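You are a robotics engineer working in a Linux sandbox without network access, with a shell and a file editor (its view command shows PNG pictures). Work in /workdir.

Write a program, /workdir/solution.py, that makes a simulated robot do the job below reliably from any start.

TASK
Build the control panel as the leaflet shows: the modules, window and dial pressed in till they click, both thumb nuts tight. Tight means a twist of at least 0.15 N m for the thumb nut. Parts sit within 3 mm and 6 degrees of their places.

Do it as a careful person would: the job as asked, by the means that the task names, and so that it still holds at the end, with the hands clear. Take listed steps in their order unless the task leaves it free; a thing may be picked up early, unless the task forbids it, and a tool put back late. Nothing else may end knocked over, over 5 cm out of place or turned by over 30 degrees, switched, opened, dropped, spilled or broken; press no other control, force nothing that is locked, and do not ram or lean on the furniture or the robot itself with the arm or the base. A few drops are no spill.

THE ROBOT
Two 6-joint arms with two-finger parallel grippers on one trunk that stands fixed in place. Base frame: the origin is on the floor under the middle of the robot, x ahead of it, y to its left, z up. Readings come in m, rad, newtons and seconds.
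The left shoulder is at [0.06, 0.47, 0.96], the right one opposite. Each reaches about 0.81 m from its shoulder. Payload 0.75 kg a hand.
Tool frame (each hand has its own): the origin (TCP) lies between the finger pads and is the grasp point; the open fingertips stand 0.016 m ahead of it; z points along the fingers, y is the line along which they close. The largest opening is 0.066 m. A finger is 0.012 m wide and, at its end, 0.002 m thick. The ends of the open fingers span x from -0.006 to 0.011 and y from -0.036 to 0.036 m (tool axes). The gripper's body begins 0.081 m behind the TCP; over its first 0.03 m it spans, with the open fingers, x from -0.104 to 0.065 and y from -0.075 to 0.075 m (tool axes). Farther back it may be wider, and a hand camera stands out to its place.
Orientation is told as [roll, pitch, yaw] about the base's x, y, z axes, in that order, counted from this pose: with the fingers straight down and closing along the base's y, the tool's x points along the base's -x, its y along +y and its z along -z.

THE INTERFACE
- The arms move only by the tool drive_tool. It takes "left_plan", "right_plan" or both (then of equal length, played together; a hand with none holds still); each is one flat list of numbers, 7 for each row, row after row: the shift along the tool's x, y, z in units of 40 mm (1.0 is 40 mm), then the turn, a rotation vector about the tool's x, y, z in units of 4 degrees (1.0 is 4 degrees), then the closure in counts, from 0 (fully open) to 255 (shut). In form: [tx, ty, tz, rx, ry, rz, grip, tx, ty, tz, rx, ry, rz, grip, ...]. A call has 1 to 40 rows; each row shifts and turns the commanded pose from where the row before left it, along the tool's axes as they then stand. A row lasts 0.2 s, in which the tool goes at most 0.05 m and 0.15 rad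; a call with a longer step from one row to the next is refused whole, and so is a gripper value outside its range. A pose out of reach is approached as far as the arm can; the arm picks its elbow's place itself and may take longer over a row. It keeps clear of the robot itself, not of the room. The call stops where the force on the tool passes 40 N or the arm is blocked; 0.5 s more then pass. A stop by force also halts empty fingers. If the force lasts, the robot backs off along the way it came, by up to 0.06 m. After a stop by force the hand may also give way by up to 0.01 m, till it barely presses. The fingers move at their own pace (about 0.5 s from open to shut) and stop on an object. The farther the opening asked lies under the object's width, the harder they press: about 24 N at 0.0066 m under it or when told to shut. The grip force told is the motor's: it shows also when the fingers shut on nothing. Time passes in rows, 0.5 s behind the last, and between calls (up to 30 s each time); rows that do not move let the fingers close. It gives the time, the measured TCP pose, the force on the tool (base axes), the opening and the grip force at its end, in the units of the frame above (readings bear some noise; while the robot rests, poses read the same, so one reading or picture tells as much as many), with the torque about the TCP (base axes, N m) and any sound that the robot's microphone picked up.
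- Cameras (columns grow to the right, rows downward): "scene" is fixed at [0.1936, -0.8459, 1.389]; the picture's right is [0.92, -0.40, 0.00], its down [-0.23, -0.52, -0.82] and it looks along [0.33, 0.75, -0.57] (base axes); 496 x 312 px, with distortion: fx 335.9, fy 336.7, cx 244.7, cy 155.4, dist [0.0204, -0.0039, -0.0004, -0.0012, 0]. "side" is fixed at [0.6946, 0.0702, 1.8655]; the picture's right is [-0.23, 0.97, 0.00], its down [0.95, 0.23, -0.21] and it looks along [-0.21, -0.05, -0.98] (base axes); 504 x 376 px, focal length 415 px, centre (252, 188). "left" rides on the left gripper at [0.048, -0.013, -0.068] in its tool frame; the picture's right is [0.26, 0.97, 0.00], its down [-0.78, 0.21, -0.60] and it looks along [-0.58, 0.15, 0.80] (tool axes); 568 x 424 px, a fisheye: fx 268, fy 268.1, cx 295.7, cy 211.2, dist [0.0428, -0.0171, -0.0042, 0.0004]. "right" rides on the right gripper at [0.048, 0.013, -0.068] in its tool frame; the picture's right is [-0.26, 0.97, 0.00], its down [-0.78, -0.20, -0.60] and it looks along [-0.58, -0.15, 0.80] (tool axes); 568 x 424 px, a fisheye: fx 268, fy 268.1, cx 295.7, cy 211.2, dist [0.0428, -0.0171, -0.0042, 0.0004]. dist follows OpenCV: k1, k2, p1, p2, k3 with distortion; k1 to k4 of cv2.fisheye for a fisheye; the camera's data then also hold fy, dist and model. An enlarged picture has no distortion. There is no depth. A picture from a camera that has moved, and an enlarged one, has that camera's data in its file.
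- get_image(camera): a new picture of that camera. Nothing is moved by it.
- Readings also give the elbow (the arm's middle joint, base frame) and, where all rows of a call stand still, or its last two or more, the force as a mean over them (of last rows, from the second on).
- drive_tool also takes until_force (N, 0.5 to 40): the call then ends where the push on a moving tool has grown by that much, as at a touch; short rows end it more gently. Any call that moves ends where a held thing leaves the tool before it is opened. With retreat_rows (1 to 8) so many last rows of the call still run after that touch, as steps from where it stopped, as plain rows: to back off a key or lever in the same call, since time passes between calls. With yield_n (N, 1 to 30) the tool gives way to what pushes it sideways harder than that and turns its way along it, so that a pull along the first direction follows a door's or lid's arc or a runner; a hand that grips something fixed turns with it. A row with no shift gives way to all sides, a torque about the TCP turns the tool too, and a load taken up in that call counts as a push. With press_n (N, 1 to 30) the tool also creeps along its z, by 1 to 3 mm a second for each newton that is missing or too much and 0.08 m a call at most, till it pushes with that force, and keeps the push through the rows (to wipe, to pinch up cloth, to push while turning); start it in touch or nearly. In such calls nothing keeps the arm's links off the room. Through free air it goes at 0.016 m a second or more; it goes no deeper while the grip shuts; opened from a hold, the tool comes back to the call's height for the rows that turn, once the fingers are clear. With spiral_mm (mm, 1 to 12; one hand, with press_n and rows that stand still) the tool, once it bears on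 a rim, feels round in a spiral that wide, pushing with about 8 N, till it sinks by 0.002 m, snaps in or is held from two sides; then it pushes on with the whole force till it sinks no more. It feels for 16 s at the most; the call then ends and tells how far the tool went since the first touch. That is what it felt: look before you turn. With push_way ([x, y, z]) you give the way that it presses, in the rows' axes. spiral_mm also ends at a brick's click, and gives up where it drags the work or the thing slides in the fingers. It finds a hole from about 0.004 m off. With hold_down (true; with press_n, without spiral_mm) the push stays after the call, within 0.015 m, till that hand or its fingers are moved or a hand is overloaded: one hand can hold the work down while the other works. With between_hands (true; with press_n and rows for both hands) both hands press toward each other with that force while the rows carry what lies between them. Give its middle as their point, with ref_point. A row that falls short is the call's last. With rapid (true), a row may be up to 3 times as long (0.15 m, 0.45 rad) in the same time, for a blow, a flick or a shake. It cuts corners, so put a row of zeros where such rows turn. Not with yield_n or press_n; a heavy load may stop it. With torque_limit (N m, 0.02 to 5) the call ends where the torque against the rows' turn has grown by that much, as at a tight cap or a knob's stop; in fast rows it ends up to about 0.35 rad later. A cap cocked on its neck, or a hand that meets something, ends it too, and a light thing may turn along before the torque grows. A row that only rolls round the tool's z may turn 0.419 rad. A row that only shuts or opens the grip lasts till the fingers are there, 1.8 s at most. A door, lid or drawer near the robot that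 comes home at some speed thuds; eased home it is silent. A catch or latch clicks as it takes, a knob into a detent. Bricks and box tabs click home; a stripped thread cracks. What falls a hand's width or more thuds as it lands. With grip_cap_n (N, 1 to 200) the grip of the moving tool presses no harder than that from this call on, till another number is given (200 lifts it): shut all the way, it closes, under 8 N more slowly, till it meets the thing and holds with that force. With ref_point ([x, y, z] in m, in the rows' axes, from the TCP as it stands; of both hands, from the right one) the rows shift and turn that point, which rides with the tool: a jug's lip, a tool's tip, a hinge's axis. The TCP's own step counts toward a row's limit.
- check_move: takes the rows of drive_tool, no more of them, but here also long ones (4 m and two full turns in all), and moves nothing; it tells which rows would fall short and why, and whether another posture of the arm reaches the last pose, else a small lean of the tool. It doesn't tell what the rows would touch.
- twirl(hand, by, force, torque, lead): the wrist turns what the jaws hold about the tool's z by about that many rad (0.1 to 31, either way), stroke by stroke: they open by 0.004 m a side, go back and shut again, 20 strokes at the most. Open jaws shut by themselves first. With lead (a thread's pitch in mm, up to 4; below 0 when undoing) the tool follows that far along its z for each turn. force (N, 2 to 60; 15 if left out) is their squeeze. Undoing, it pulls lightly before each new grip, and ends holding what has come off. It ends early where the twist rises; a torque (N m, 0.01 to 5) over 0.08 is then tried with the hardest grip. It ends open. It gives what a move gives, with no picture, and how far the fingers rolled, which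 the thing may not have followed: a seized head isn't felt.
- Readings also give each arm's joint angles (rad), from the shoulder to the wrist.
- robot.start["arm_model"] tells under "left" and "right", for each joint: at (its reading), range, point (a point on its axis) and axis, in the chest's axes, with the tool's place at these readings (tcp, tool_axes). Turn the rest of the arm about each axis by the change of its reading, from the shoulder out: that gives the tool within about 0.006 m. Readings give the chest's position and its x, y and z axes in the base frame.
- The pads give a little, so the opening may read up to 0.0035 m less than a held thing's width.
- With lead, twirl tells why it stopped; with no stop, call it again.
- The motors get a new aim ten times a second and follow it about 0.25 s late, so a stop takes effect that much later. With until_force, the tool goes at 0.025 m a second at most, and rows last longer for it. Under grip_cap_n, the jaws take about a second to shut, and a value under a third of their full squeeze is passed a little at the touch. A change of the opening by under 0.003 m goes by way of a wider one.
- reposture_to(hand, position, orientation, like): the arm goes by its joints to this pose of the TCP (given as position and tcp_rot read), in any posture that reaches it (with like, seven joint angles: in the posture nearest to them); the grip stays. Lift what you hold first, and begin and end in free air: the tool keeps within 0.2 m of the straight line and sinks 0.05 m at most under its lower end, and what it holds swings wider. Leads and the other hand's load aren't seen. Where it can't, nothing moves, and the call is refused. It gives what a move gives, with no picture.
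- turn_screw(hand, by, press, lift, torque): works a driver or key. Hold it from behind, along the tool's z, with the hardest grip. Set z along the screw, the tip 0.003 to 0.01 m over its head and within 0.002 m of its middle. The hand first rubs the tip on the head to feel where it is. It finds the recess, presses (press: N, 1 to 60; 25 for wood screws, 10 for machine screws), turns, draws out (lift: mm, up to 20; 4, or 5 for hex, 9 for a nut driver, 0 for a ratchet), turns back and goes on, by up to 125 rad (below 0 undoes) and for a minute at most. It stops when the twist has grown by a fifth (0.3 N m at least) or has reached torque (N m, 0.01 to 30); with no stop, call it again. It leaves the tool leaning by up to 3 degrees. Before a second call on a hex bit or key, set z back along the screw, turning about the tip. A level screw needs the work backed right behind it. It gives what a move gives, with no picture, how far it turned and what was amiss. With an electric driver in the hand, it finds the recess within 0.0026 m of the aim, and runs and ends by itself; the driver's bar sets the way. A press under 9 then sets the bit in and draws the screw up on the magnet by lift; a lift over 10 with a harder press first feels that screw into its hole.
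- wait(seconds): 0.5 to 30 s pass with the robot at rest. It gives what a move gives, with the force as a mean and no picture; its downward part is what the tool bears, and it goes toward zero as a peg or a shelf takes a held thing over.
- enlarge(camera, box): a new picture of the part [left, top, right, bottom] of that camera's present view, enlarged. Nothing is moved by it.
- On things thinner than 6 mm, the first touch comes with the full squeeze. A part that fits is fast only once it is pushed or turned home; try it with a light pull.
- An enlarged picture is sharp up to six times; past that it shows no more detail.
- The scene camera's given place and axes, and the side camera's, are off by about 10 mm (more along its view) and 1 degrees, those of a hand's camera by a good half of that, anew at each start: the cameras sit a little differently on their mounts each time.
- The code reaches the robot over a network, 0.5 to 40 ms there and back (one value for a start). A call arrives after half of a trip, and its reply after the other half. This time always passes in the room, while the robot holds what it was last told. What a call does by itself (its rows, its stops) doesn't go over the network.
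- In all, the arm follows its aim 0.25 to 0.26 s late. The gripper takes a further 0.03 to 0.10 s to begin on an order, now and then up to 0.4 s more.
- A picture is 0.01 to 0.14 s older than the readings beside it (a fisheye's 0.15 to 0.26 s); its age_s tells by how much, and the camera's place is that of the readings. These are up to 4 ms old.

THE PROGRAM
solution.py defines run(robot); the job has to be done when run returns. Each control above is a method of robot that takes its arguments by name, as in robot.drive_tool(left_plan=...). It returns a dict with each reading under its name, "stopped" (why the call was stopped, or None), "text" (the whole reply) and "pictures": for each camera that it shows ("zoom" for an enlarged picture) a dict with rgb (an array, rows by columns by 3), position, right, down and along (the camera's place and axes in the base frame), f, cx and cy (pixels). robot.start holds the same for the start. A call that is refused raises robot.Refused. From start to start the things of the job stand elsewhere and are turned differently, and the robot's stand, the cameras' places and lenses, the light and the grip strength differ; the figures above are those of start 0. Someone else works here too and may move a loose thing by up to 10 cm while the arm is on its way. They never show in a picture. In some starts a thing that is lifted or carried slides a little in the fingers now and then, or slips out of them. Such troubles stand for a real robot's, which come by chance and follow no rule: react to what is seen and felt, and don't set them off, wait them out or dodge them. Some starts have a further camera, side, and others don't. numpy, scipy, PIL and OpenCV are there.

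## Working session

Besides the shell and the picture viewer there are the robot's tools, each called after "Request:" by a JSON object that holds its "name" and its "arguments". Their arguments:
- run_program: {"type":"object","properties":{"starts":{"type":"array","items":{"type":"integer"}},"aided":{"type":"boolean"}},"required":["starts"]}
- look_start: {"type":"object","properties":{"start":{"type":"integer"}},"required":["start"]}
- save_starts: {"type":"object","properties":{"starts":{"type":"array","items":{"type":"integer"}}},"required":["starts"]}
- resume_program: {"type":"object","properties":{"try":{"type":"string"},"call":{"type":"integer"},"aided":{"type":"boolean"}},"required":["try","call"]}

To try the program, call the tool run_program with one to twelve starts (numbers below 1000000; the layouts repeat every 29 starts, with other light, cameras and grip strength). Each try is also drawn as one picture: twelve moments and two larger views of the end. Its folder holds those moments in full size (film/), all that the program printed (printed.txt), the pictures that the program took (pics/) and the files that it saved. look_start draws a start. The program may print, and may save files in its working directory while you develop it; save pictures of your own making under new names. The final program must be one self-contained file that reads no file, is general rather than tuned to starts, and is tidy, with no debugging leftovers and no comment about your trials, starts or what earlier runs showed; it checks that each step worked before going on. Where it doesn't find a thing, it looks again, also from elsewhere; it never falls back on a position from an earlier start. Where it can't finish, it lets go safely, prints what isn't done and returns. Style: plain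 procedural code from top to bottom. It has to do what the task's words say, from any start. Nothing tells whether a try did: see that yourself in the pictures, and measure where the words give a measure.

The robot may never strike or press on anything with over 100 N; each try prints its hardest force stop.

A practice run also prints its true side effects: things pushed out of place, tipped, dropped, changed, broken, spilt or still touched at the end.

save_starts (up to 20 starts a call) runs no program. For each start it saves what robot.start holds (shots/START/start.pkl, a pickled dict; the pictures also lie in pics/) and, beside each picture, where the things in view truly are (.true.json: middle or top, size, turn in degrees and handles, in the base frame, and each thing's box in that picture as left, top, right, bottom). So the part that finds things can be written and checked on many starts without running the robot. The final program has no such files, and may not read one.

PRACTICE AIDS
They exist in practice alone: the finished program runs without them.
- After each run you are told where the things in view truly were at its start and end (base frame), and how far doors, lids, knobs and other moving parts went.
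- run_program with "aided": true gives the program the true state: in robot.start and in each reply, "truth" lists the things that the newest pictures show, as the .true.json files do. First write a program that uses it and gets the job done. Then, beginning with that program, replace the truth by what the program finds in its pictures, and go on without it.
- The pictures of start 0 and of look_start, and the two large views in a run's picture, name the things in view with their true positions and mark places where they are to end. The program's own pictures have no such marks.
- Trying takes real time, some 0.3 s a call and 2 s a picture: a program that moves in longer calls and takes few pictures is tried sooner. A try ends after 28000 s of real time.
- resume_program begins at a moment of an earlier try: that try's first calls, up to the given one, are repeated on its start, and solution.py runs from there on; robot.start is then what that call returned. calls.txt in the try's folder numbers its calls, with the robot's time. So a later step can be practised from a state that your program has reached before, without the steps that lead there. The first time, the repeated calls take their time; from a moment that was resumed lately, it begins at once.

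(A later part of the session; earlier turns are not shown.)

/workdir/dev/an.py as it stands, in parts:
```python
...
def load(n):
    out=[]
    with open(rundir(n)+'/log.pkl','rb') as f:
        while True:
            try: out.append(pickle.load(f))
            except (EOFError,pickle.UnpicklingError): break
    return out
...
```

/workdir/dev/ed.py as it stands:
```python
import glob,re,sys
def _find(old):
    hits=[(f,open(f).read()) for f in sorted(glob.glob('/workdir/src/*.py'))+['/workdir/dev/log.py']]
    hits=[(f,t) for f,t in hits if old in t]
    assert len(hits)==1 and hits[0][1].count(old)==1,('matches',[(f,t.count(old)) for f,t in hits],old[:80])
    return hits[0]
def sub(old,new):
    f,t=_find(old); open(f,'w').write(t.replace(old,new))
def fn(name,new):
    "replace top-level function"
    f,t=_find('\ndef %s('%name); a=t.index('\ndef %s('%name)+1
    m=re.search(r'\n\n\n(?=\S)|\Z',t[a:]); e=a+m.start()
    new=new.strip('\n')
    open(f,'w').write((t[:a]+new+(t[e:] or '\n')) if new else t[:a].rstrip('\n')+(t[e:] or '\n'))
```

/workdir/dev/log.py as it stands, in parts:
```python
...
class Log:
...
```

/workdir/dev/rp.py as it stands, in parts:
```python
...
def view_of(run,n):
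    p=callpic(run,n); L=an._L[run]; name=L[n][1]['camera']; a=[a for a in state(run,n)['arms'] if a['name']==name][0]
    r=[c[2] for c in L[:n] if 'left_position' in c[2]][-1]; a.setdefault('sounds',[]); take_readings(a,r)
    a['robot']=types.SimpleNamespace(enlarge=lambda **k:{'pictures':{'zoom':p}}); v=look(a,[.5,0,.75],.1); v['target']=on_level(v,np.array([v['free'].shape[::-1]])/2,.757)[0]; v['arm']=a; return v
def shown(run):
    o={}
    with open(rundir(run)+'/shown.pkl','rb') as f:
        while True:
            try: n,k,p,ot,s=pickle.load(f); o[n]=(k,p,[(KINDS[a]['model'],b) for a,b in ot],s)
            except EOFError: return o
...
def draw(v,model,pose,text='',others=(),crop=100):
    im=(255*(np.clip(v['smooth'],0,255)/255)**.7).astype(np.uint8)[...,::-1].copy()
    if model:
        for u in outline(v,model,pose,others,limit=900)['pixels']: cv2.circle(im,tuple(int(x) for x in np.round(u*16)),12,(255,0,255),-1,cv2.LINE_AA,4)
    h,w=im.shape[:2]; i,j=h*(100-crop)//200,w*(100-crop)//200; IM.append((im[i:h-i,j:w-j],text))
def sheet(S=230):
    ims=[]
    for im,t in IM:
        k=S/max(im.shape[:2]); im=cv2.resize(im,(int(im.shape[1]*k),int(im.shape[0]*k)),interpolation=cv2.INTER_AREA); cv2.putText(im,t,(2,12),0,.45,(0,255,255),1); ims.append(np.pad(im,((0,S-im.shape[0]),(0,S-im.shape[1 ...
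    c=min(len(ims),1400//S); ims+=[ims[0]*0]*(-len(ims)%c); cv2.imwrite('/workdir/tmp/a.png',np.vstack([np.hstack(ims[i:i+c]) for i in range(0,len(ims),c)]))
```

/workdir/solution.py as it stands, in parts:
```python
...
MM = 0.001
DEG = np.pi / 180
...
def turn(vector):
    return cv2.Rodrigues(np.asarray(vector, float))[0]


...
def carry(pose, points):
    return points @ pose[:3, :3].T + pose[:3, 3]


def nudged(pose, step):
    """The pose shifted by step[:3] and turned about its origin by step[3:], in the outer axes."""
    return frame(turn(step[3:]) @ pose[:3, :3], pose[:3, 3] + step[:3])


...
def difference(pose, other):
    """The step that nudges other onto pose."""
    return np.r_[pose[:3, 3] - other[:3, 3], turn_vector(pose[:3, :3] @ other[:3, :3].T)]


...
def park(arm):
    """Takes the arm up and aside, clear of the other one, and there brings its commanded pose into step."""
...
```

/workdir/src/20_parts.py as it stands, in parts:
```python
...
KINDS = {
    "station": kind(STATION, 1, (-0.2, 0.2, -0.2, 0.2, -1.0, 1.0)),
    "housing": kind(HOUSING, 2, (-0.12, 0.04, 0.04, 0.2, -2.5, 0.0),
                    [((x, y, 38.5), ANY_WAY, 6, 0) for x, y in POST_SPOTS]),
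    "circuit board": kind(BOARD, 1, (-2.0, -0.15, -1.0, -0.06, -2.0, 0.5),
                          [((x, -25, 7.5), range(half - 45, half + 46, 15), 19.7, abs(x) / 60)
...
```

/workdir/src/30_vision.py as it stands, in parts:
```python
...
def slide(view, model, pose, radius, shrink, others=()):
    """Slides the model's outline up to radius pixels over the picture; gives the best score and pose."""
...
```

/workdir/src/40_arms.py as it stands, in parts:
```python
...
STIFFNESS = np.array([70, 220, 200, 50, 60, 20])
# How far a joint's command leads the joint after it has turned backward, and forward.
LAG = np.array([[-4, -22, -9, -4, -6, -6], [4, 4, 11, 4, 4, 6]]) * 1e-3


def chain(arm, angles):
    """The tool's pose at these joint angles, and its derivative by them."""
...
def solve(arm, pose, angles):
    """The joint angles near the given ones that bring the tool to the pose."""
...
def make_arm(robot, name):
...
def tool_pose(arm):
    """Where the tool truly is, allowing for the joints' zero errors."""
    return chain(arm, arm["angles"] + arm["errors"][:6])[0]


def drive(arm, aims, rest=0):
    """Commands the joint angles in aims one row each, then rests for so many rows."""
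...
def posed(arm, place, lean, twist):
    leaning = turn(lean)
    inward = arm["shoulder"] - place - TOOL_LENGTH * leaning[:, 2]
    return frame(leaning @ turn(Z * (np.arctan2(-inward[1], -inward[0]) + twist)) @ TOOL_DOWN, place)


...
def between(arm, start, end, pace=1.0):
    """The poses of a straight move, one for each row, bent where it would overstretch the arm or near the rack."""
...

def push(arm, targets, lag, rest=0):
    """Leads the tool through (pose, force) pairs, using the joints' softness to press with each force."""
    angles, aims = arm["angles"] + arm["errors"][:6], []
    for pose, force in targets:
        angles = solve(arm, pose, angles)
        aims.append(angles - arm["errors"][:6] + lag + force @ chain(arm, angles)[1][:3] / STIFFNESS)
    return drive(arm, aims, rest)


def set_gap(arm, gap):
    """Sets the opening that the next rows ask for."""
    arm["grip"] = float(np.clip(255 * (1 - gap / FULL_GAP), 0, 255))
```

View /workdir/tmp/a.png

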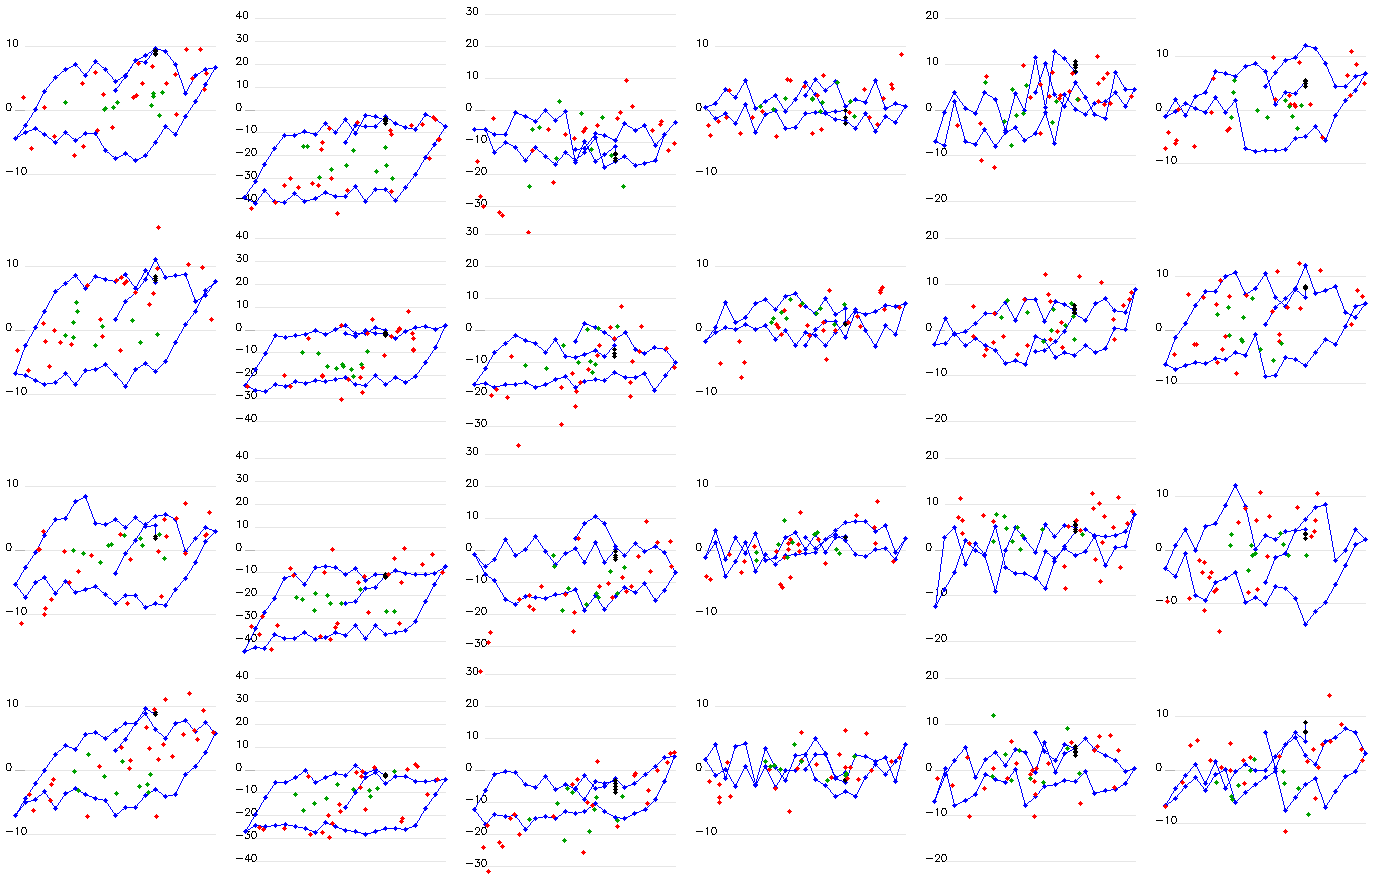

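```bash
cd /workdir/dev; cat > t3.py <<'E'
import pickle,numpy as np,cv2
np.set_printoptions(precision=1,suppress=True,linewidth=200)
O=pickle.load(open('/workdir/runs/021_start6/hyst.pkl','rb'))
K=np.array([70,220,200,50,60,20])
R=[o for o in O if o[0]=='right' and o[1][1]==.52]; q=R[0][2][0]
for o in R[:50]:
    tau=-o[7].T@np.r_[o[4],o[5]]
    print((o[3]-q)*1e3,(o[2][-1]-o[3])*1e3,tau/K*1e3)
E
python3 t3.py | sed 's/  */ /g'
```

```text
[-3.1 14.4 12.4 -2.2 -3.8 -4.5] [ 3.1 -14.4 -12.4 2.2 3.8 4.5] [ 3.7 -0.9 -7.1 0.8 -19.2 3.1]
[-2.7 13.6 17. -2.2 -6.6 -4.1] [ 5.2 -6.6 -12. 4.7 10.1 7.1] [0.2 8.5 9. 2.8 9.6 3.9]
[-2.7 21.2 17.2 2. 3.6 -3.2] [ 7.7 -7.2 -7.2 3. 3.4 9.2] [4.3 6.1 3.5 3.2 0.8 3. ]
[ 0. 28.4 23. 3.1 9.6 -0.8] [ 7.5 -7.4 -8. 4.4 0.9 9.8] [ 1.9 3.2 -3.2 4.7 -13.7 8.3]
[ 0.3 30.6 29.4 9.5 7.9 -0.1] [ 9.7 -2.6 -9.4 0.5 6.1 12.1] [4.1 6.4 5.7 5.5 3.9 5.6]
[ 3.4 41. 29.2 10.9 14.7 3.6] [ 9.1 -6. -4.2 1.6 2.8 11.4] [3.3 9.7 7.8 3.1 5.7 6.6]
[ 7.8 49.5 36.5 13.8 21.9 9.4] [ 7.2 -7.5 -6.5 1.2 -0.9 8.6] [ 4.5 4.6 -1.7 5.4 -11.9 5.1]
[14.9 57.6 39.7 12.9 26.4 16.6] [ 2.6 -8.6 -4.7 4.6 -1.9 4.4] [ -0.8 -0.3 -7.2 0.5 -18.5 5.2]
[14.7 57.8 51.1 19.8 19.8 19.5] [ 5.3 -1.8 -11.1 0.2 8.2 4.5] [-1.6 6.7 6.4 3.1 4.9 8.8]
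[16.1 66.9 52.8 21.5 27. 20.6] [ 6.4 -3.9 -7.8 1. 4.5 6.4] [4.6 9.7 7.8 5.1 3.9 4.3]
[18.3 77.2 53.8 24.5 30.5 23.1] [ 6.7 -7.2 -3.8 0.5 4.5 6.9] [ 6.5 6.6 2.9 6.7 -2. 5.5]
[18.5 78.2 52.6 24.5 30.6 23.3] [ 4. -15.2 -7.6 -2. 0.9 3.7] [4.3 2.2 3.1 1.2 5.9 4. ]
[18.6 76.6 55.8 21. 24.2 22.2] [ 1.4 -20.6 -15.8 -1. 3.8 1.8] [-6.3 -2.6 -4.4 -4.1 -7.8 1.5]
[18.4 77.2 51.8 20.8 22.5 22. ] [ -0.9 -28.2 -16.8 -3.3 2. -1. ] [-4.6 -8. -7. -3.2 -6.2 -2.5]
[18.8 75.9 47.2 15.5 19.6 23.7] [ -3.8 -33.9 -17.2 -0.5 1.4 -5.7] [ -0.5 -11.1 -9.6 -2.3 -6.6 -1.8]
[15.1 74.6 39.6 15.5 18.5 18.1] [ -2.6 -39.6 -14.6 -3. -1. -3.1] [ -9.6 -12.6 -7.6 -6.1 1.9 -3.9]
[15.1 63. 36. 11.7 13.9 17. ] [ -5.1 -35. -16. -1.7 0.1 -5. ] [-4.2 -6.5 1.9 -3.9 15.4 -5.5]
[14.7 55.6 33.1 8.9 7.2 14.3] [ -7.2 -34.6 -18.1 -1.4 3.3 -5.3] [-1.8 -9.7 -2.7 -1.5 8.6 -5.2]
[12.9 54.2 18.5 5.5 14.3 13.5] [ -7.9 -40.2 -8.5 -0.5 -7.3 -7.5] [ 1.9 -13.3 -10.4 -2.1 -4.5 -4.5]
[ 9.3 40.6 18.3 2.8 4.1 10.6] [ -6.8 -33.6 -13.3 -0.3 -0.6 -7.6] [-9.3 -7.5 1.6 -8. 17.1 -6.8]
[ 7.7 38. 15.8 0.5 5.2 7.5] [ -7.7 -38. -15.8 -0.5 -5.2 -7.5] [ 0.3 -12.7 -7.3 -3.1 1.6 -3.1]
[ 3.8 30.7 8.2 0.2 3.1 4.7] [ -6.3 -37.7 -13.2 -2.7 -6.6 -7.7] [ 0.8 -12.5 -8.4 -3.5 -1.2 -7.8]
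[-1.4 22.1 7.1 -2.1 -3.2 1.2] [ -3.6 -36.1 -17.1 -2.9 -3.8 -7.2] [ -4.9 -14.8 -8.5 -4.8 0.5 -5.9]
[ -3.8 17.9 -0.3 -7.4 -5.6 -10.8] [ -3.7 -38.9 -14.7 -0.1 -4.9 1.8] [ -3.4 -11.7 -8.1 -2.8 -3.5 1.6]
[ -5.2 12.1 -8.2 -9.3 -5.9 -11.6] [ -4.8 -40.1 -11.8 -0.7 -8.1 -0.4] [ -1.6 -11.8 -8.4 -2.6 -3.5 0.5]
[ -8.9 1.4 -9.3 -9. -13.3 -17.4] [ -3.6 -36.4 -15.7 -3.5 -4.2 2.4] [ -1.2 -10.3 -3.5 -3.4 7.8 -4.6]
[ -9.9 -1.7 -18.2 -15.9 -13.4 -17.4] [ -5.1 -40.3 -11.8 0.9 -7.6 -0.6] [ -4.8 -13.1 -7.4 -5.4 2.3 -4.7]
[-13.7 -9.1 -24.7 -15.3 -17.5 -21.3] [ -3.8 -39.9 -10.3 -2.2 -7. 0.3] [ -9. -12. -8.7 -7.7 -3.3 -5.3]
[-17.2 -21. -26.7 -19.5 -29.9 -25.3] [ -2.8 -35. -13.3 -0.5 1.9 1.3] [-0.1 -6.4 -1.5 0.9 7.4 -0.8]
[-18.9 -22.2 -38.8 -21.2 -23.6 -26.6] [ -3.6 -40.8 -6.2 -1.3 -7.9 -0.4] [ -4. -13.6 -12.5 -4.7 -12.2 -5.2]
[-20.5 -31.8 -44. -25.4 -28. -28.8] [ -4.5 -38.2 -6. 0.4 -7. -1.2] [-7.3 -7.5 0.2 -6.7 12.3 -5.4]
[-20.1 -31.8 -39.1 -23.4 -30.9 -28.9] [ -2.4 -31.2 -5.9 0.9 -0.6 1.9] [-1.6 -2.3 6.5 1.6 23.8 3.3]
[-20.1 -32.3 -32.4 -23.2 -31.9 -23. ] [ 0.1 -23.7 -7.6 3.2 3.9 -1. ] [ 1.1 4.5 17.8 2.8 41.9 5.2]
[-20.4 -32.3 -27.5 -19.4 -24.8 -23.6] [ 2.9 -16.7 -7.5 1.9 0.3 2.6] [1.3 2.2 3. 1.5 5.8 2.4]
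[-20.1 -31. -29.3 -19.7 -20.2 -21.4] [ 5.1 -11. -0.7 4.7 -0.8 3.4] [-0.2 5.9 5.8 2.8 7.3 7.6]
[-18.9 -23.9 -23. -12.8 -21.4 -22.1] [ 6.4 -11.1 -2. 0.3 3.9 7.1] [ 7.3 4. -0.5 7.9 -7.4 8.3]
[-17.1 -18.6 -16.4 -11.4 -16.2 -18.8] [ 7.1 -9.4 -3.6 1.4 2.2 6.8] [4.8 8.1 7.9 2.4 7.7 5.3]
[-13. -10.4 -14.8 -9.8 -6. -15.2] [ 5.5 -10.6 -0.2 2.3 -4.5 6.2] [ 3.9 4.4 0.6 3.7 -4.8 3. ]
[-12.5 -7.9 -6.6 -4.8 -10.5 -14.2] [ 7.5 -6.1 -3.4 -0.2 3.5 8.2] [6.7 8.8 8.3 6.8 7.3 7.1]
[ -8.8 2.9 -4.6 -4.1 -3.4 -11.7] [ 6.3 -9.9 -0.4 1.6 -0.1 8.7] [8.1 8.3 5.9 7.1 3.6 5.5]
[ -4.4 4. 16.4 -4.2 -11.4 -7.2] [ 4.4 -4. -16.4 4.2 11.4 7.2] [ 1.8 7. 8.3 3. 10.1 6. ]
[-2.9 17.2 14.8 0.1 3. 2. ] [ 5.4 -10.2 -9.8 2.4 0.5 1. ] [ 8.4 0.9 -5. 6.6 -15.4 4.4]
[-2.8 16.6 26.2 5.4 -5.8 2.7] [ 7.8 -2.6 -16.2 -0.4 12.8 3.3] [4.4 7.3 5.4 5.3 3.7 4.8]
[-0.9 23.9 28.8 7.7 -0.7 6. ] [ 8.4 -2.9 -13.8 -0.2 11.2 3. ] [5. 8.6 7.5 6.5 6.9 7.8]
[ 0.3 32.6 31.5 10. 5.8 6.7] [ 9.7 -4.6 -11.5 -0. 8.2 5.3] [4.1 8.1 5.4 5.1 2.2 5.8]
[ 0.7 31.9 33.9 10. 4.1 7. ] [ 9.3 -3.9 -13.9 -0. 9.9 5. ] [4.7 6.6 4.7 6.1 2.5 6.2]
[ 1.3 32.7 33.6 10.1 4.7 7.6] [ 8.7 -4.7 -13.6 -0.1 9.3 4.4] [-0.4 5.1 3.6 2. 2.5 3.8]
[ 1.1 32.3 35.3 11.1 3.3 7.1] [ 8.9 -4.3 -15.3 -1.1 10.7 4.9] [6.4 7. 6.3 6. 6.5 5.3]
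[ 0.9 33.7 33.6 12.2 5.6 6.7] [ 9.1 -5.7 -13.6 -2.2 8.4 5.3] [-2. 6.7 4.8 2.7 2.8 6.7]
[ 0.7 32.9 35.8 12.2 4.2 6.5] [ 9.3 -4.9 -15.8 -2.2 9.8 5.5] [ 3. 4.8 2.2 4.7 -1.7 6.8]
```

```bash
cd /workdir/dev; python3 - <<'E'
from ed import *
sub('''# How far a joint's command leads the joint after it has turned backward, and forward.
LAG = np.array([[-4, -22, -9, -4, -6, -6], [4, 4, 11, 4, 4, 6]]) * 1e-3
''','''# How far a joint's command has to lead it to turn it backward, and forward; and how that grows with the reach.
LAG = np.array([[-6, 4, -17, -2, -4, -6], [6, 11, -2, 2, 4, 6]]) * 1e-3
LAG_BY_REACH = np.array([[0, -81, 0, 0, 0, 0], [0, -37, 0, 0, 0, 0]]) * 1e-3
''')
fn('move','''def push(arm, targets, rest=0):
    """Leads the tool through (pose, force) pairs, one a row.

    Each joint's command leads it by enough to overcome its friction, and to press with the force by its softness.
    """
    angles, before, lag, aims = arm["angles"] + arm["errors"][:6], arm["angles"], arm["lag"], []
    for pose, force in targets:
        angles = solve(arm, pose, angles)
        aim = angles - arm["errors"][:6] + force @ chain(arm, angles)[1][:3] / STIFFNESS
        reach = np.linalg.norm((carry(pose, -0.15 * Z) - arm["shoulder"])[:2])
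        before, lag = aim, np.clip(lag + 8 * (aim - before), *(LAG + reach * LAG_BY_REACH))
        aims.append(aim + lag)
    return drive(arm, aims, rest)


def move(arm, *poses, pace=1.0, rest=0):
    """Takes the tool along straight lines through the poses."""
    legs = zip((tool_pose(arm), *poses), poses)
    push(arm, [(pose, np.zeros(3)) for start, end in legs for pose in between(arm, start, end, pace)], rest)
''')
s=open('/workdir/src/40_arms.py').read()
i=s.index('def push(arm, targets, lag, rest=0):'); j=s.index('def set_gap')
open('/workdir/src/40_arms.py','w').write(s[:i]+s[j:])
E
cd ..; cat > dev/e13.py <<'E'


def run(robot):
    robot = Log(robot)
    arms = [make_arm(robot, name) for name in ("right", "left")]
    for arm in arms: park(arm)
    rng=np.random.default_rng(int(abs(robot.start['left_position'][0])*1e4)); out=[]
    for arm in arms:
        s=np.sign(arm['shoulder'][1])
        for k in range(9):
            rad=rng.uniform(.3,.54); az=-s*rng.uniform(25,50)*DEG; o=np.array([np.cos(az),np.sin(az),0]); lean=rng.uniform(0,25)*(k%2)*DEG
            P=posed(arm,arm['shoulder']+(rad+.2*np.sin(lean))*o-0.1*Z,lean*np.cross(-Z,o),rng.uniform(-1,1)); move(arm,P)
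            for i in range(10):
                Q=nudged(P,rng.uniform(-1,1,6)*np.r_[[8*MM]*3,[.05*(i>5)]*3]); q0=arm['angles'].copy(); l0=arm['lag'].copy(); rest=2*(i%2)
                move(arm,Q,pace=.15,rest=rest)
                out.append((arm['name'],np.linalg.norm((carry(Q,-.15*Z)-arm['shoulder'])[:2]),lean,rest,q0,l0,solve(arm,Q,q0),arm['angles'].copy(),arm['lag'].copy(),difference(tool_pose(arm),Q)[:3]@turn(Z*az),chain(arm,q0)[1]))
        park(arm)
    pickle.dump(out,open('hyst.pkl','wb'))
E
cat src/*.py dev/log.py dev/e13.py > solution.py
```

```text
(no output)
```

Request:
{"name": "run_program", "arguments": {"starts": [0,13,7], "aided": true}}

```text
start 0: the program ran to its end; ended at 289 s after 204 calls; force stops 0; side effects: none; picture: runs/022_start0/film.png
truly, at the start (base frame, m): panel housing middle [0.563, -0.037, 0.771], turned -90.0 degrees; circuit board middle [0.428, -0.032, 0.767], turned -90.0 degrees; grey push button middle [0.626, 0.17, 0.764], turned -28.0 degrees; grey push button middle [0.544, 0.382, 0.764], turned 131.0 degrees; grey push button middle [0.455, 0.277, 0.764], turned 24.0 degrees; grey push button middle [0.357, -0.049, 0.764], turned 39.0 degrees; green push button middle [0.662, 0.247, 0.764], turned -108.0 degrees; red push button middle [0.516, 0.326, 0.764], turned -27.0 degrees; light ring middle [0.507, 0.437, 0.745], turned -107.0 degrees; fascia middle [0.529, -0.285, 0.764], turned 0.0 degrees; display module middle [0.373, 0.17, 0.758], turned -44.0 degrees; selector switch middle [0.516, 0.201, 0.767], turned -139.0 degrees; relay middle [0.59, 0.329, 0.757], turned -56.0 degrees; relay middle [0.645, 0.345, 0.757], turned 70.0 degrees; coding plug middle [0.554, 0.434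, 0.749], turned -11.0 degrees; buzzer middle [0.41, 0.406, 0.756], turned 9.0 degrees
truly, at the end (base frame, m): panel housing middle [0.563, -0.037, 0.771], turned -90.0 degrees; circuit board middle [0.428, -0.032, 0.767], turned -90.0 degrees; grey push button middle [0.626, 0.17, 0.764], turned -28.0 degrees; grey push button middle [0.544, 0.382, 0.764], turned 131.0 degrees; grey push button middle [0.455, 0.277, 0.764], turned 24.0 degrees; grey push button middle [0.357, -0.049, 0.764], turned 39.0 degrees; green push button middle [0.662, 0.247, 0.764], turned -108.0 degrees; red push button middle [0.516, 0.326, 0.764], turned -27.0 degrees; light ring middle [0.507, 0.437, 0.745], turned -107.0 degrees; fascia middle [0.529, -0.285, 0.764], turned 0.0 degrees; display module middle [0.373, 0.17, 0.758], turned -44.0 degrees; selector switch middle [0.516, 0.201, 0.767], turned -139.0 degrees; relay middle [0.59, 0.329, 0.757], turned -56.0 degrees; relay middle [0.645, 0.345, 0.757], turned 70.0 degrees; coding plug middle [0.554, 0.434, 0.749], turned -11.0 degrees; buzzer middle [0.41, 0.406, 0.756], turned 9.0 degrees

start 13: the program ran to its end; ended at 278 s after 204 calls; force stops 0; side effects: none; picture: runs/022_start13/film.png
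truly, at the start (base frame, m): panel housing middle [0.507, -0.106, 0.771], turned -89.0 degrees; circuit board middle [0.372, -0.102, 0.767], turned -89.0 degrees; grey push button middle [0.405, 0.162, 0.764], turned 79.0 degrees; grey push button middle [0.33, 0.315, 0.764], turned 174.0 degrees; grey push button middle [0.462, 0.387, 0.755], turned 25.0 degrees; grey push button middle [0.325, 0.283, 0.764], turned 75.0 degrees; green push button middle [0.291, 0.115, 0.764], turned 76.0 degrees; red push button middle [0.586, 0.028, 0.764], turned -105.0 degrees; light ring middle [0.531, 0.26, 0.754], turned -22.0 degrees; fascia middle [0.475, -0.354, 0.764], turned 1.0 degrees; display module middle [0.423, 0.319, 0.758], turned 7.0 degrees; selector switch middle [0.409, 0.216, 0.767], turned -135.0 degrees; relay middle [0.593, 0.172, 0.757], turned -48.0 degrees; relay middle [0.309, 0.167, 0.757], turned -119.0 degrees; coding plug middle [0.582, 0.305, 0.757], turned -64.0 degrees; buzzer middle [0.592, 0.122, 0.756], turned 48.0 degrees
truly, at the end (base frame, m): panel housing middle [0.507, -0.106, 0.771], turned -89.0 degrees; circuit board middle [0.372, -0.102, 0.767], turned -89.0 degrees; grey push button middle [0.405, 0.162, 0.764], turned 79.0 degrees; grey push button middle [0.33, 0.315, 0.764], turned 174.0 degrees; grey push button middle [0.462, 0.387, 0.755], turned 25.0 degrees; grey push button middle [0.325, 0.283, 0.764], turned 75.0 degrees; green push button middle [0.291, 0.115, 0.764], turned 76.0 degrees; red push button middle [0.586, 0.028, 0.764], turned -105.0 degrees; light ring middle [0.531, 0.26, 0.754], turned -22.0 degrees; fascia middle [0.475, -0.354, 0.764], turned 1.0 degrees; display module middle [0.423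, 0.319, 0.758], turned 7.0 degrees; selector switch middle [0.409, 0.216, 0.767], turned -135.0 degrees; relay middle [0.593, 0.172, 0.757], turned -48.0 degrees; relay middle [0.309, 0.167, 0.757], turned -119.0 degrees; coding plug middle [0.582, 0.305, 0.757], turned -64.0 degrees; buzzer middle [0.592, 0.122, 0.756], turned 48.0 degrees

start 7: the program ran to its end; ended at 284 s after 204 calls; force stops 0; side effects: none; picture: runs/022_start7/film.png
truly, at the start (base frame, m): panel housing middle [0.541, -0.021, 0.771], turned -88.0 degrees; circuit board middle [0.406, -0.021, 0.767], turned -88.0 degrees; grey push button middle [0.627, 0.084, 0.764], turned -5.0 degrees; grey push button middle [0.501, 0.161, 0.764], turned -111.0 degrees; grey push button middle [0.542, 0.251, 0.764], turned -116.0 degrees; grey push button middle [0.353, 0.199, 0.764], turned -160.0 degrees; green push button middle [0.392, 0.15, 0.764], turned -98.0 degrees; red push button middle [0.483, 0.42, 0.764], turned -137.0 degrees; light ring middle [0.334, 0.294, 0.754], turned 94.0 degrees; fascia middle [0.514, -0.27, 0.764], turned 2.0 degrees; display module middle [0.442, 0.438, 0.756], turned 87.0 degrees; selector switch middle [0.627, 0.267, 0.767], turned -172.0 degrees; relay middle [0.376, 0.349, 0.757], turned 83.0 degrees; relay middle [0.453, 0.182, 0.757], turned 21.0 degrees; coding plug middle [0.629, 0.053, 0.757], turned 134.0 degrees; buzzer middle [0.56, 0.346, 0.756], turned -14.0 degrees
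truly, at the end (base frame, m): panel housing middle [0.541, -0.021, 0.771], turned -88.0 degrees; circuit board middle [0.406, -0.021, 0.767], turned -88.0 degrees; grey push button middle [0.627, 0.084, 0.764], turned -5.0 degrees; grey push button middle [0.501, 0.161, 0.764], turned -111.0 degrees; grey push button middle [0.542, 0.251, 0.764], turned -116.0 degrees; grey push button middle [0.353, 0.199, 0.764], turned -160.0 degrees; green push button middle [0.392, 0.15, 0.764], turned -98.0 degrees; red push button middle [0.483, 0.42, 0.764], turned -137.0 degrees; light ring middle [0.334, 0.294, 0.754], turned 94.0 degrees; fascia middle [0.514, -0.27, 0.764], turned 2.0 degrees; display module middle [0.442, 0.438, 0.756], turned 87.0 degrees; selector switch middle [0.627, 0.267, 0.767], turned -172.0 degrees; relay middle [0.376, 0.349, 0.757], turned 83.0 degrees; relay middle [0.453, 0.182, 0.757], turned 21.0 degrees; coding plug middle [0.629, 0.053, 0.757], turned 134.0 degrees; buzzer middle [0.56, 0.346, 0.756], turned -14.0 degrees
```

```bash
cd /workdir/dev; cat > t4.py <<'E'
import pickle,numpy as np
np.set_printoptions(precision=1,suppress=True,linewidth=200)
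A=[]
for s in (0,13,7):
    O=pickle.load(open('/workdir/runs/022_start%d/hyst.pkl'%s,'rb'))
    for name in('right','left'):
        R=[o for o in O if o[0]==name]; A+=R
        E=np.array([o[9] for o in R])*1e3; d=np.array([o[6]-o[4] for o in R])*1e3; e=np.array([o[7]-o[6] for o in R])*1e3
        print(s,name,'xyz mean',E.mean(0),'sd',E.std(0),'back',np.array([e[d[:,j]<-4,j].mean() for j in range(6)]),'fwd',np.array([e[d[:,j]>4,j].mean() for j in range(6)]))
r=np.array([o[1] for o in A]); d=np.array([o[6]-o[4] for o in A])*1e3; L=np.array([o[8] for o in A])*1e3; rest=np.array([o[3] for o in A]); ln=np.array([o[2] for o in A])
for j in range(6):
    for m in (d[:,j]<-4,d[:,j]>4):
        M=np.c_[np.ones(m.sum()),r[m]-.42,ln[m],rest[m]/2,np.abs(d[m,j])/20,np.sign(d[m,1]) if j!=1 else np.sign(d[m,2])]; c=np.linalg.lstsq(M,L[m,j],rcond=None)[0]; print(j,c,'sd %.1f %.1f'%(L[m,j].std(),(L[m,j]-M@c).std()))
E
python3 t4.py | sed 's/  */ /g'
```

```text
0 right xyz mean [-0.1 0.1 -0.1] sd [0.8 0.7 0.9] back [-0.9 -1.4 1. 3.1 -2. -3.3] fwd [ 0.5 1.4 0.8 1.1 0.9 -2.4]
0 left xyz mean [0. 0.3 0.3] sd [1. 0.7 1.1] back [ 0.1 -1.7 1.3 0.6 -0.3 0.5] fwd [-0.3 0.5 -1.8 -3.7 1.9 -0.6]
13 right xyz mean [ 0.1 -0.1 0. ] sd [1.2 1. 1. ] back [-2. -0.2 1.5 1.5 -0.9 -0.1] fwd [ 1.4 1. -2.5 0.3 2.4 0.3]
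13 left xyz mean [-0.2 0.7 -0.7] sd [1. 0.7 1. ] back [-2.2 0.8 3. 2. -3. -2.3] fwd [-1.8 1.4 -0.5 0.4 -0.7 -1.1]
7 right xyz mean [-0.4 -0.1 0.1] sd [1. 1.1 1.3] back [-2.2 -2.4 3.4 -0. -1.4 -1.5] fwd [ 1.6 -1.2 1. 0.1 1.1 -0.9]
7 left xyz mean [0. 0.4 0.3] sd [1.3 0.9 1.2] back [-0.6 0.7 -0.3 1.5 1.8 -1.7] fwd [-1.4 0.7 -5.2 -0.9 5.8 -0. ]
0 [-4.5 -0.8 -0. 0.2 -0.4 0. ] sd 2.2 2.1
0 [ 5.6 0.1 1.8 -0.1 0.4 -0.1] sd 2.2 2.2
1 [-29.5 -71.6 -1.8 0.4 -0.1 0.2] sd 6.0 2.7
1 [ -6.1 -18.7 0. -0.1 0.1 -0.4] sd 3.0 2.6
2 [-16. -3.7 -3. 0.2 -1. -0.9] sd 4.7 4.3
2 [-1.1 -5.3 2.4 -0.7 0.4 -0.1] sd 4.5 4.5
3 [-2.1 4.4 -5.6 -0. -0.4 0.1] sd 3.6 3.4
3 [ 1.6 4.3 -0.4 0.4 0.3 -0.3] sd 3.6 3.5
4 [-1.9 -5.9 -7.1 0.9 -0.4 0.3] sd 4.3 4.1
4 [ 2. -7.6 -5.7 -0.7 0.5 1.1] sd 4.6 4.2
5 [-4.3 -3.7 2.6 0.7 -0.5 0.1] sd 4.3 4.1
5 [ 5.3 -2.9 3.3 0.1 0.8 0.1] sd 4.1 3.8
```

```bash
cd /workdir; cat src/35_finding.py
```

```text
# ---------------------------------------------------------------- finding things

def ground(station, spots):
    """The height of the mat, or of the table beside it."""
    x, y = np.moveaxis((spots[..., :2] - station[:2, 3]) @ station[:2, :2], -1, 0)
    low = STATION["corners"][0]
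    return station[2, 3] + low[2] * ((np.abs(x) > -low[0]) | (y < low[1]))


def pixels_of(view, points):
    return project(view, carry(inverse(view["pose"]), points))


def has_colour(view, colours, bounds):
    """How well the colours lie within the bounds, from 0 to 1."""
    red, green, blue = np.moveaxis(np.log(colours + 6) - view["white"], -1, 0)
    shades = np.stack([red - green, blue - green, green], -1)
    outside = np.maximum(bounds[:, 0] - shades, shades - bounds[:, 1]) / [0.03, 0.03, 0.3]
    return np.clip(0.5 - outside.max(-1), 0, 1)


def upward(axis):
    """The least turn that brings the axis upright."""
    about = np.cross(axis, Z) + 1e-9 * X
    return turn(about / np.linalg.norm(about) * np.arccos(np.clip(axis[2], -1, 1)))


def resting(model, rotation, spot, height):
    """The pose of a model so turned, with its middle over the spot and its lowest point at the height."""
    return frame(rotation, [*(spot[:2] - rotation[:2] @ model["middle"]), height - (model["skin"] @ rotation[2]).min()])


def level_maps(views, bounds, spots, heights):
    """The edges' doubled directions and the colour's match, as the views show them at these heights."""
    total, count = np.zeros((*heights.shape, 3), np.float32), np.full(heights.shape, 1e-6, np.float32)
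    for view in views:
        pixels = pixels_of(view, np.dstack([spots, heights]))
        image = cv2.GaussianBlur(sample(view["smooth"], pixels), (0, 0), 0.5)
        seen = in_sight(view, pixels.reshape(-1, 2)).reshape(heights.shape)
        total += np.dstack([directions(image, view["noise"]), has_colour(view, image, bounds)]) * seen[..., None]
        count += seen
    return total / count[..., None]


def field_of(view):
    """The lower and upper corner of the stretch of bench that the view shows well."""
    half = 0.35 * min(view["free"].shape) / view["f"] * np.linalg.norm(view["target"] - view["pose"][:3, 3])
    return view["target"][:2] + [[-half], [half]]


def templates(model, pose, cell, yaws):
    """The model's outline and patch, seen from above, as kernels for level_maps; one set for each yaw."""
    half = int(model["radius"] / cell) + 5
    line = outline({"pose": frame(np.diag([1, -1, -1]), 5 * Z), "f": 5 / cell, "centre": 0}, model, pose, clip=False)
    places = line["pixels"] @ [1, -1j]
    wanted = (line["normals"] @ [1, -1j]) ** 2 * line["weight"] / line["weight"].sum()
    window = np.dstack(np.meshgrid(*[np.arange(-half, half + 1) * cell] * 2))
    inside = np.isfinite(top_heights(model, pose, window.reshape(-1, 2))).reshape(window.shape[:2])
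    border = ndimage.binary_dilation(inside, iterations=4) & ~inside
    patch = (0.4 * inside / inside.sum() - 0.15 * border / border.sum()).astype(np.float32)
    kernels = []
    for yaw in yaws:
        turned, edges = np.round(places * np.exp(1j * yaw)), np.zeros(patch.shape, np.complex64)
        np.add.at(edges, (half + turned.imag.astype(int), half + turned.real.astype(int)), wanted * np.exp(2j * yaw))
        turning = cv2.getRotationMatrix2D((half, half), -yaw / DEG, 1)
        kernels.append((edges.real.copy(), edges.imag.copy(), cv2.warpAffine(patch, turning, patch.shape)))
    return np.median(carry(pose, line["points"])[:, 2]), kernels


def scan(groups, kind, station, yaws=None):
    """The poses at which the kind's outline and colour best match a group of views, the best first."""
    model, found = kind["model"], []
    cell, foot = np.clip(model["radius"] / 18, MM, 2 * MM), model["corners"][0, 2]
    for up in kind["ups"]:
        folds = kind["folds"] if up[2] else 1 if model is SELECTOR else 2
        turns = np.arange(0, 2 * np.pi / folds, 2.5 * cell / model["radius"]) if folds else np.zeros(1)
        turns = turns if yaws is None else yaws
        level, kernels = templates(model, resting(model, upward(up), np.zeros(2), foot), cell, turns)
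        for views in groups:
            corners = np.vstack([field_of(view) for view in views])
            spots = np.dstack(np.meshgrid(*[np.arange(*ends, cell) for ends in zip(corners.min(0), corners.max(0))]))
            floor = ground(station, spots)
            maps = cv2.split(level_maps(views, kind["colour"], spots, cv2.blur(floor, (31, 31)) + level))
            if cv2.blur(maps[2], (7, 7)).max() < 0.4:
                continue
            best, best_yaw = np.full(floor.shape, -1, np.float32), np.zeros(floor.shape)
            for yaw, kernel in zip(turns, kernels):
                score = sum(cv2.filter2D(m, -1, k, borderType=cv2.BORDER_CONSTANT) for m, k in zip(maps, kernel))
                best_yaw[score > best] = yaw
                best = np.maximum(best, score)
            for i, j in np.argwhere((best == cv2.dilate(best, np.ones((11, 11)))) & (best > 0.35)):
                pose = resting(model, turn(Z * best_yaw[i, j]) @ upward(up), spots[i, j], floor[i, j] + foot)
                found.append((best[i, j] + 0.05 * up[2], pose))
    return sorted(found, key=lambda f: -f[0])


def colour_share(view, kind, pose):
    """How much of the thing's side that faces the camera has its colour."""
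    model = kind["model"]
    eye = carry(inverse(pose), view["pose"][:3, 3])
    ways = unit(model["middle"] + 0.7 * (model["skin"] - model["middle"]) - eye)
    lengths = first_hit(model, np.broadcast_to(eye, ways.shape), ways)
    pixels = pixels_of(view, carry(pose, eye + ways[np.isfinite(lengths)]))
    pixels = pixels[in_sight(view, pixels)]
    return has_colour(view, sample(view["smooth"], pixels[None]), kind["colour"]).mean() if len(pixels) else 0.0


def identify(views, kind, guess, others):
    """Fits a guess in all views that show it. Gives how convincing it is, and its pose."""
    model = kind["model"]
    middle = carry(guess, model["middle"][None])
    results = []
    for view in views:
        if in_sight(view, pixels_of(view, middle))[0]:
            pose = slide(view, model, guess, 0.005 * view["f"] / np.linalg.norm(middle - view["pose"][:3, 3]), 1, others)[1]
            found = fit(view, model, pose, spread(2, 8), others, 8)
            if found["share"]:
                results.append((found["share"] + 0.6 * colour_share(view, kind, found["pose"]), found["pose"]))
    if not results:
        return 0.0, guess
    return np.mean([score for score, _ in results]), max(results, key=lambda r: r[0])[1]


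def orientations(kind, step):
    """The ways in which a thing can lie, with its tilt in steps of so many degrees."""
    folds = kind["folds"]
    for tilt in np.arange(0, 181 - 90 * kind["reversible"], step) * DEG:
        on_end = abs(np.sin(tilt)) < 0.01
        sides = [0] if on_end or not folds else np.arange(0, 359 / folds, step / np.sin(tilt)) * DEG
        yaws = np.arange(0, 359 / (folds or 359) if on_end else 359, 6 if kind["model"]["radius"] > 0.03 else 10) * DEG
        for side in sides:
            for yaw in yaws:
                yield turn(Z * yaw) @ turn(-Y * tilt) @ turn(-Z * side)


def reoriented(model, pose, rotation):
    """The pose with another rotation and the same middle."""
    return frame(rotation, carry(pose, model["middle"]) - rotation @ model["middle"])


def recognise(view, kind, guesses, shift, others=()):
    """The best of the guesses, each free to be shift mm off. Gives how convincing it is, and its pose."""
    model = kind["model"]
    scale = view["f"] / np.linalg.norm(carry(guesses[0], model["middle"]) - view["pose"][:3, 3])
    shrink = int(np.clip(min(model["radius"], 0.025) * scale / 18, 2, 8))
    slid = sorted((slide(view, model, guess, shift * MM * scale, shrink, others) for guess in guesses),
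                  key=lambda s: -s[0] - 0.02 * s[1][2, 2])
    results = []
    for _, pose in slid[:10]:
        found = fit(view, model, pose, spread(4, 8), others, 3 * shrink + 4)
        found = fit(view, model, found["pose"], spread(2, 4), others, 8)
        colour = min(1.0, 0.5 + 2.5 * colour_share(view, kind, found["pose"]))
        results.append((found["share"] * colour, found["pose"]))
    return max(results, key=lambda r: r[0] + 0.02 * r[1][2, 2])
```

```bash
cd /workdir/dev; cat > t5.py <<'E'
from rp import *
for run,n in (((20,6),129),((20,3),160),((20,3),188),((20,3),73)):
    v=view_of(run,n); k,p,ot,s=shown(run)[n]; draw(v,KINDS[k[0]]['model'],p,'%d %.2f'%(n,s),ot)
sheet(350)
E
python3 t5.py
```

```text
(no output)
```

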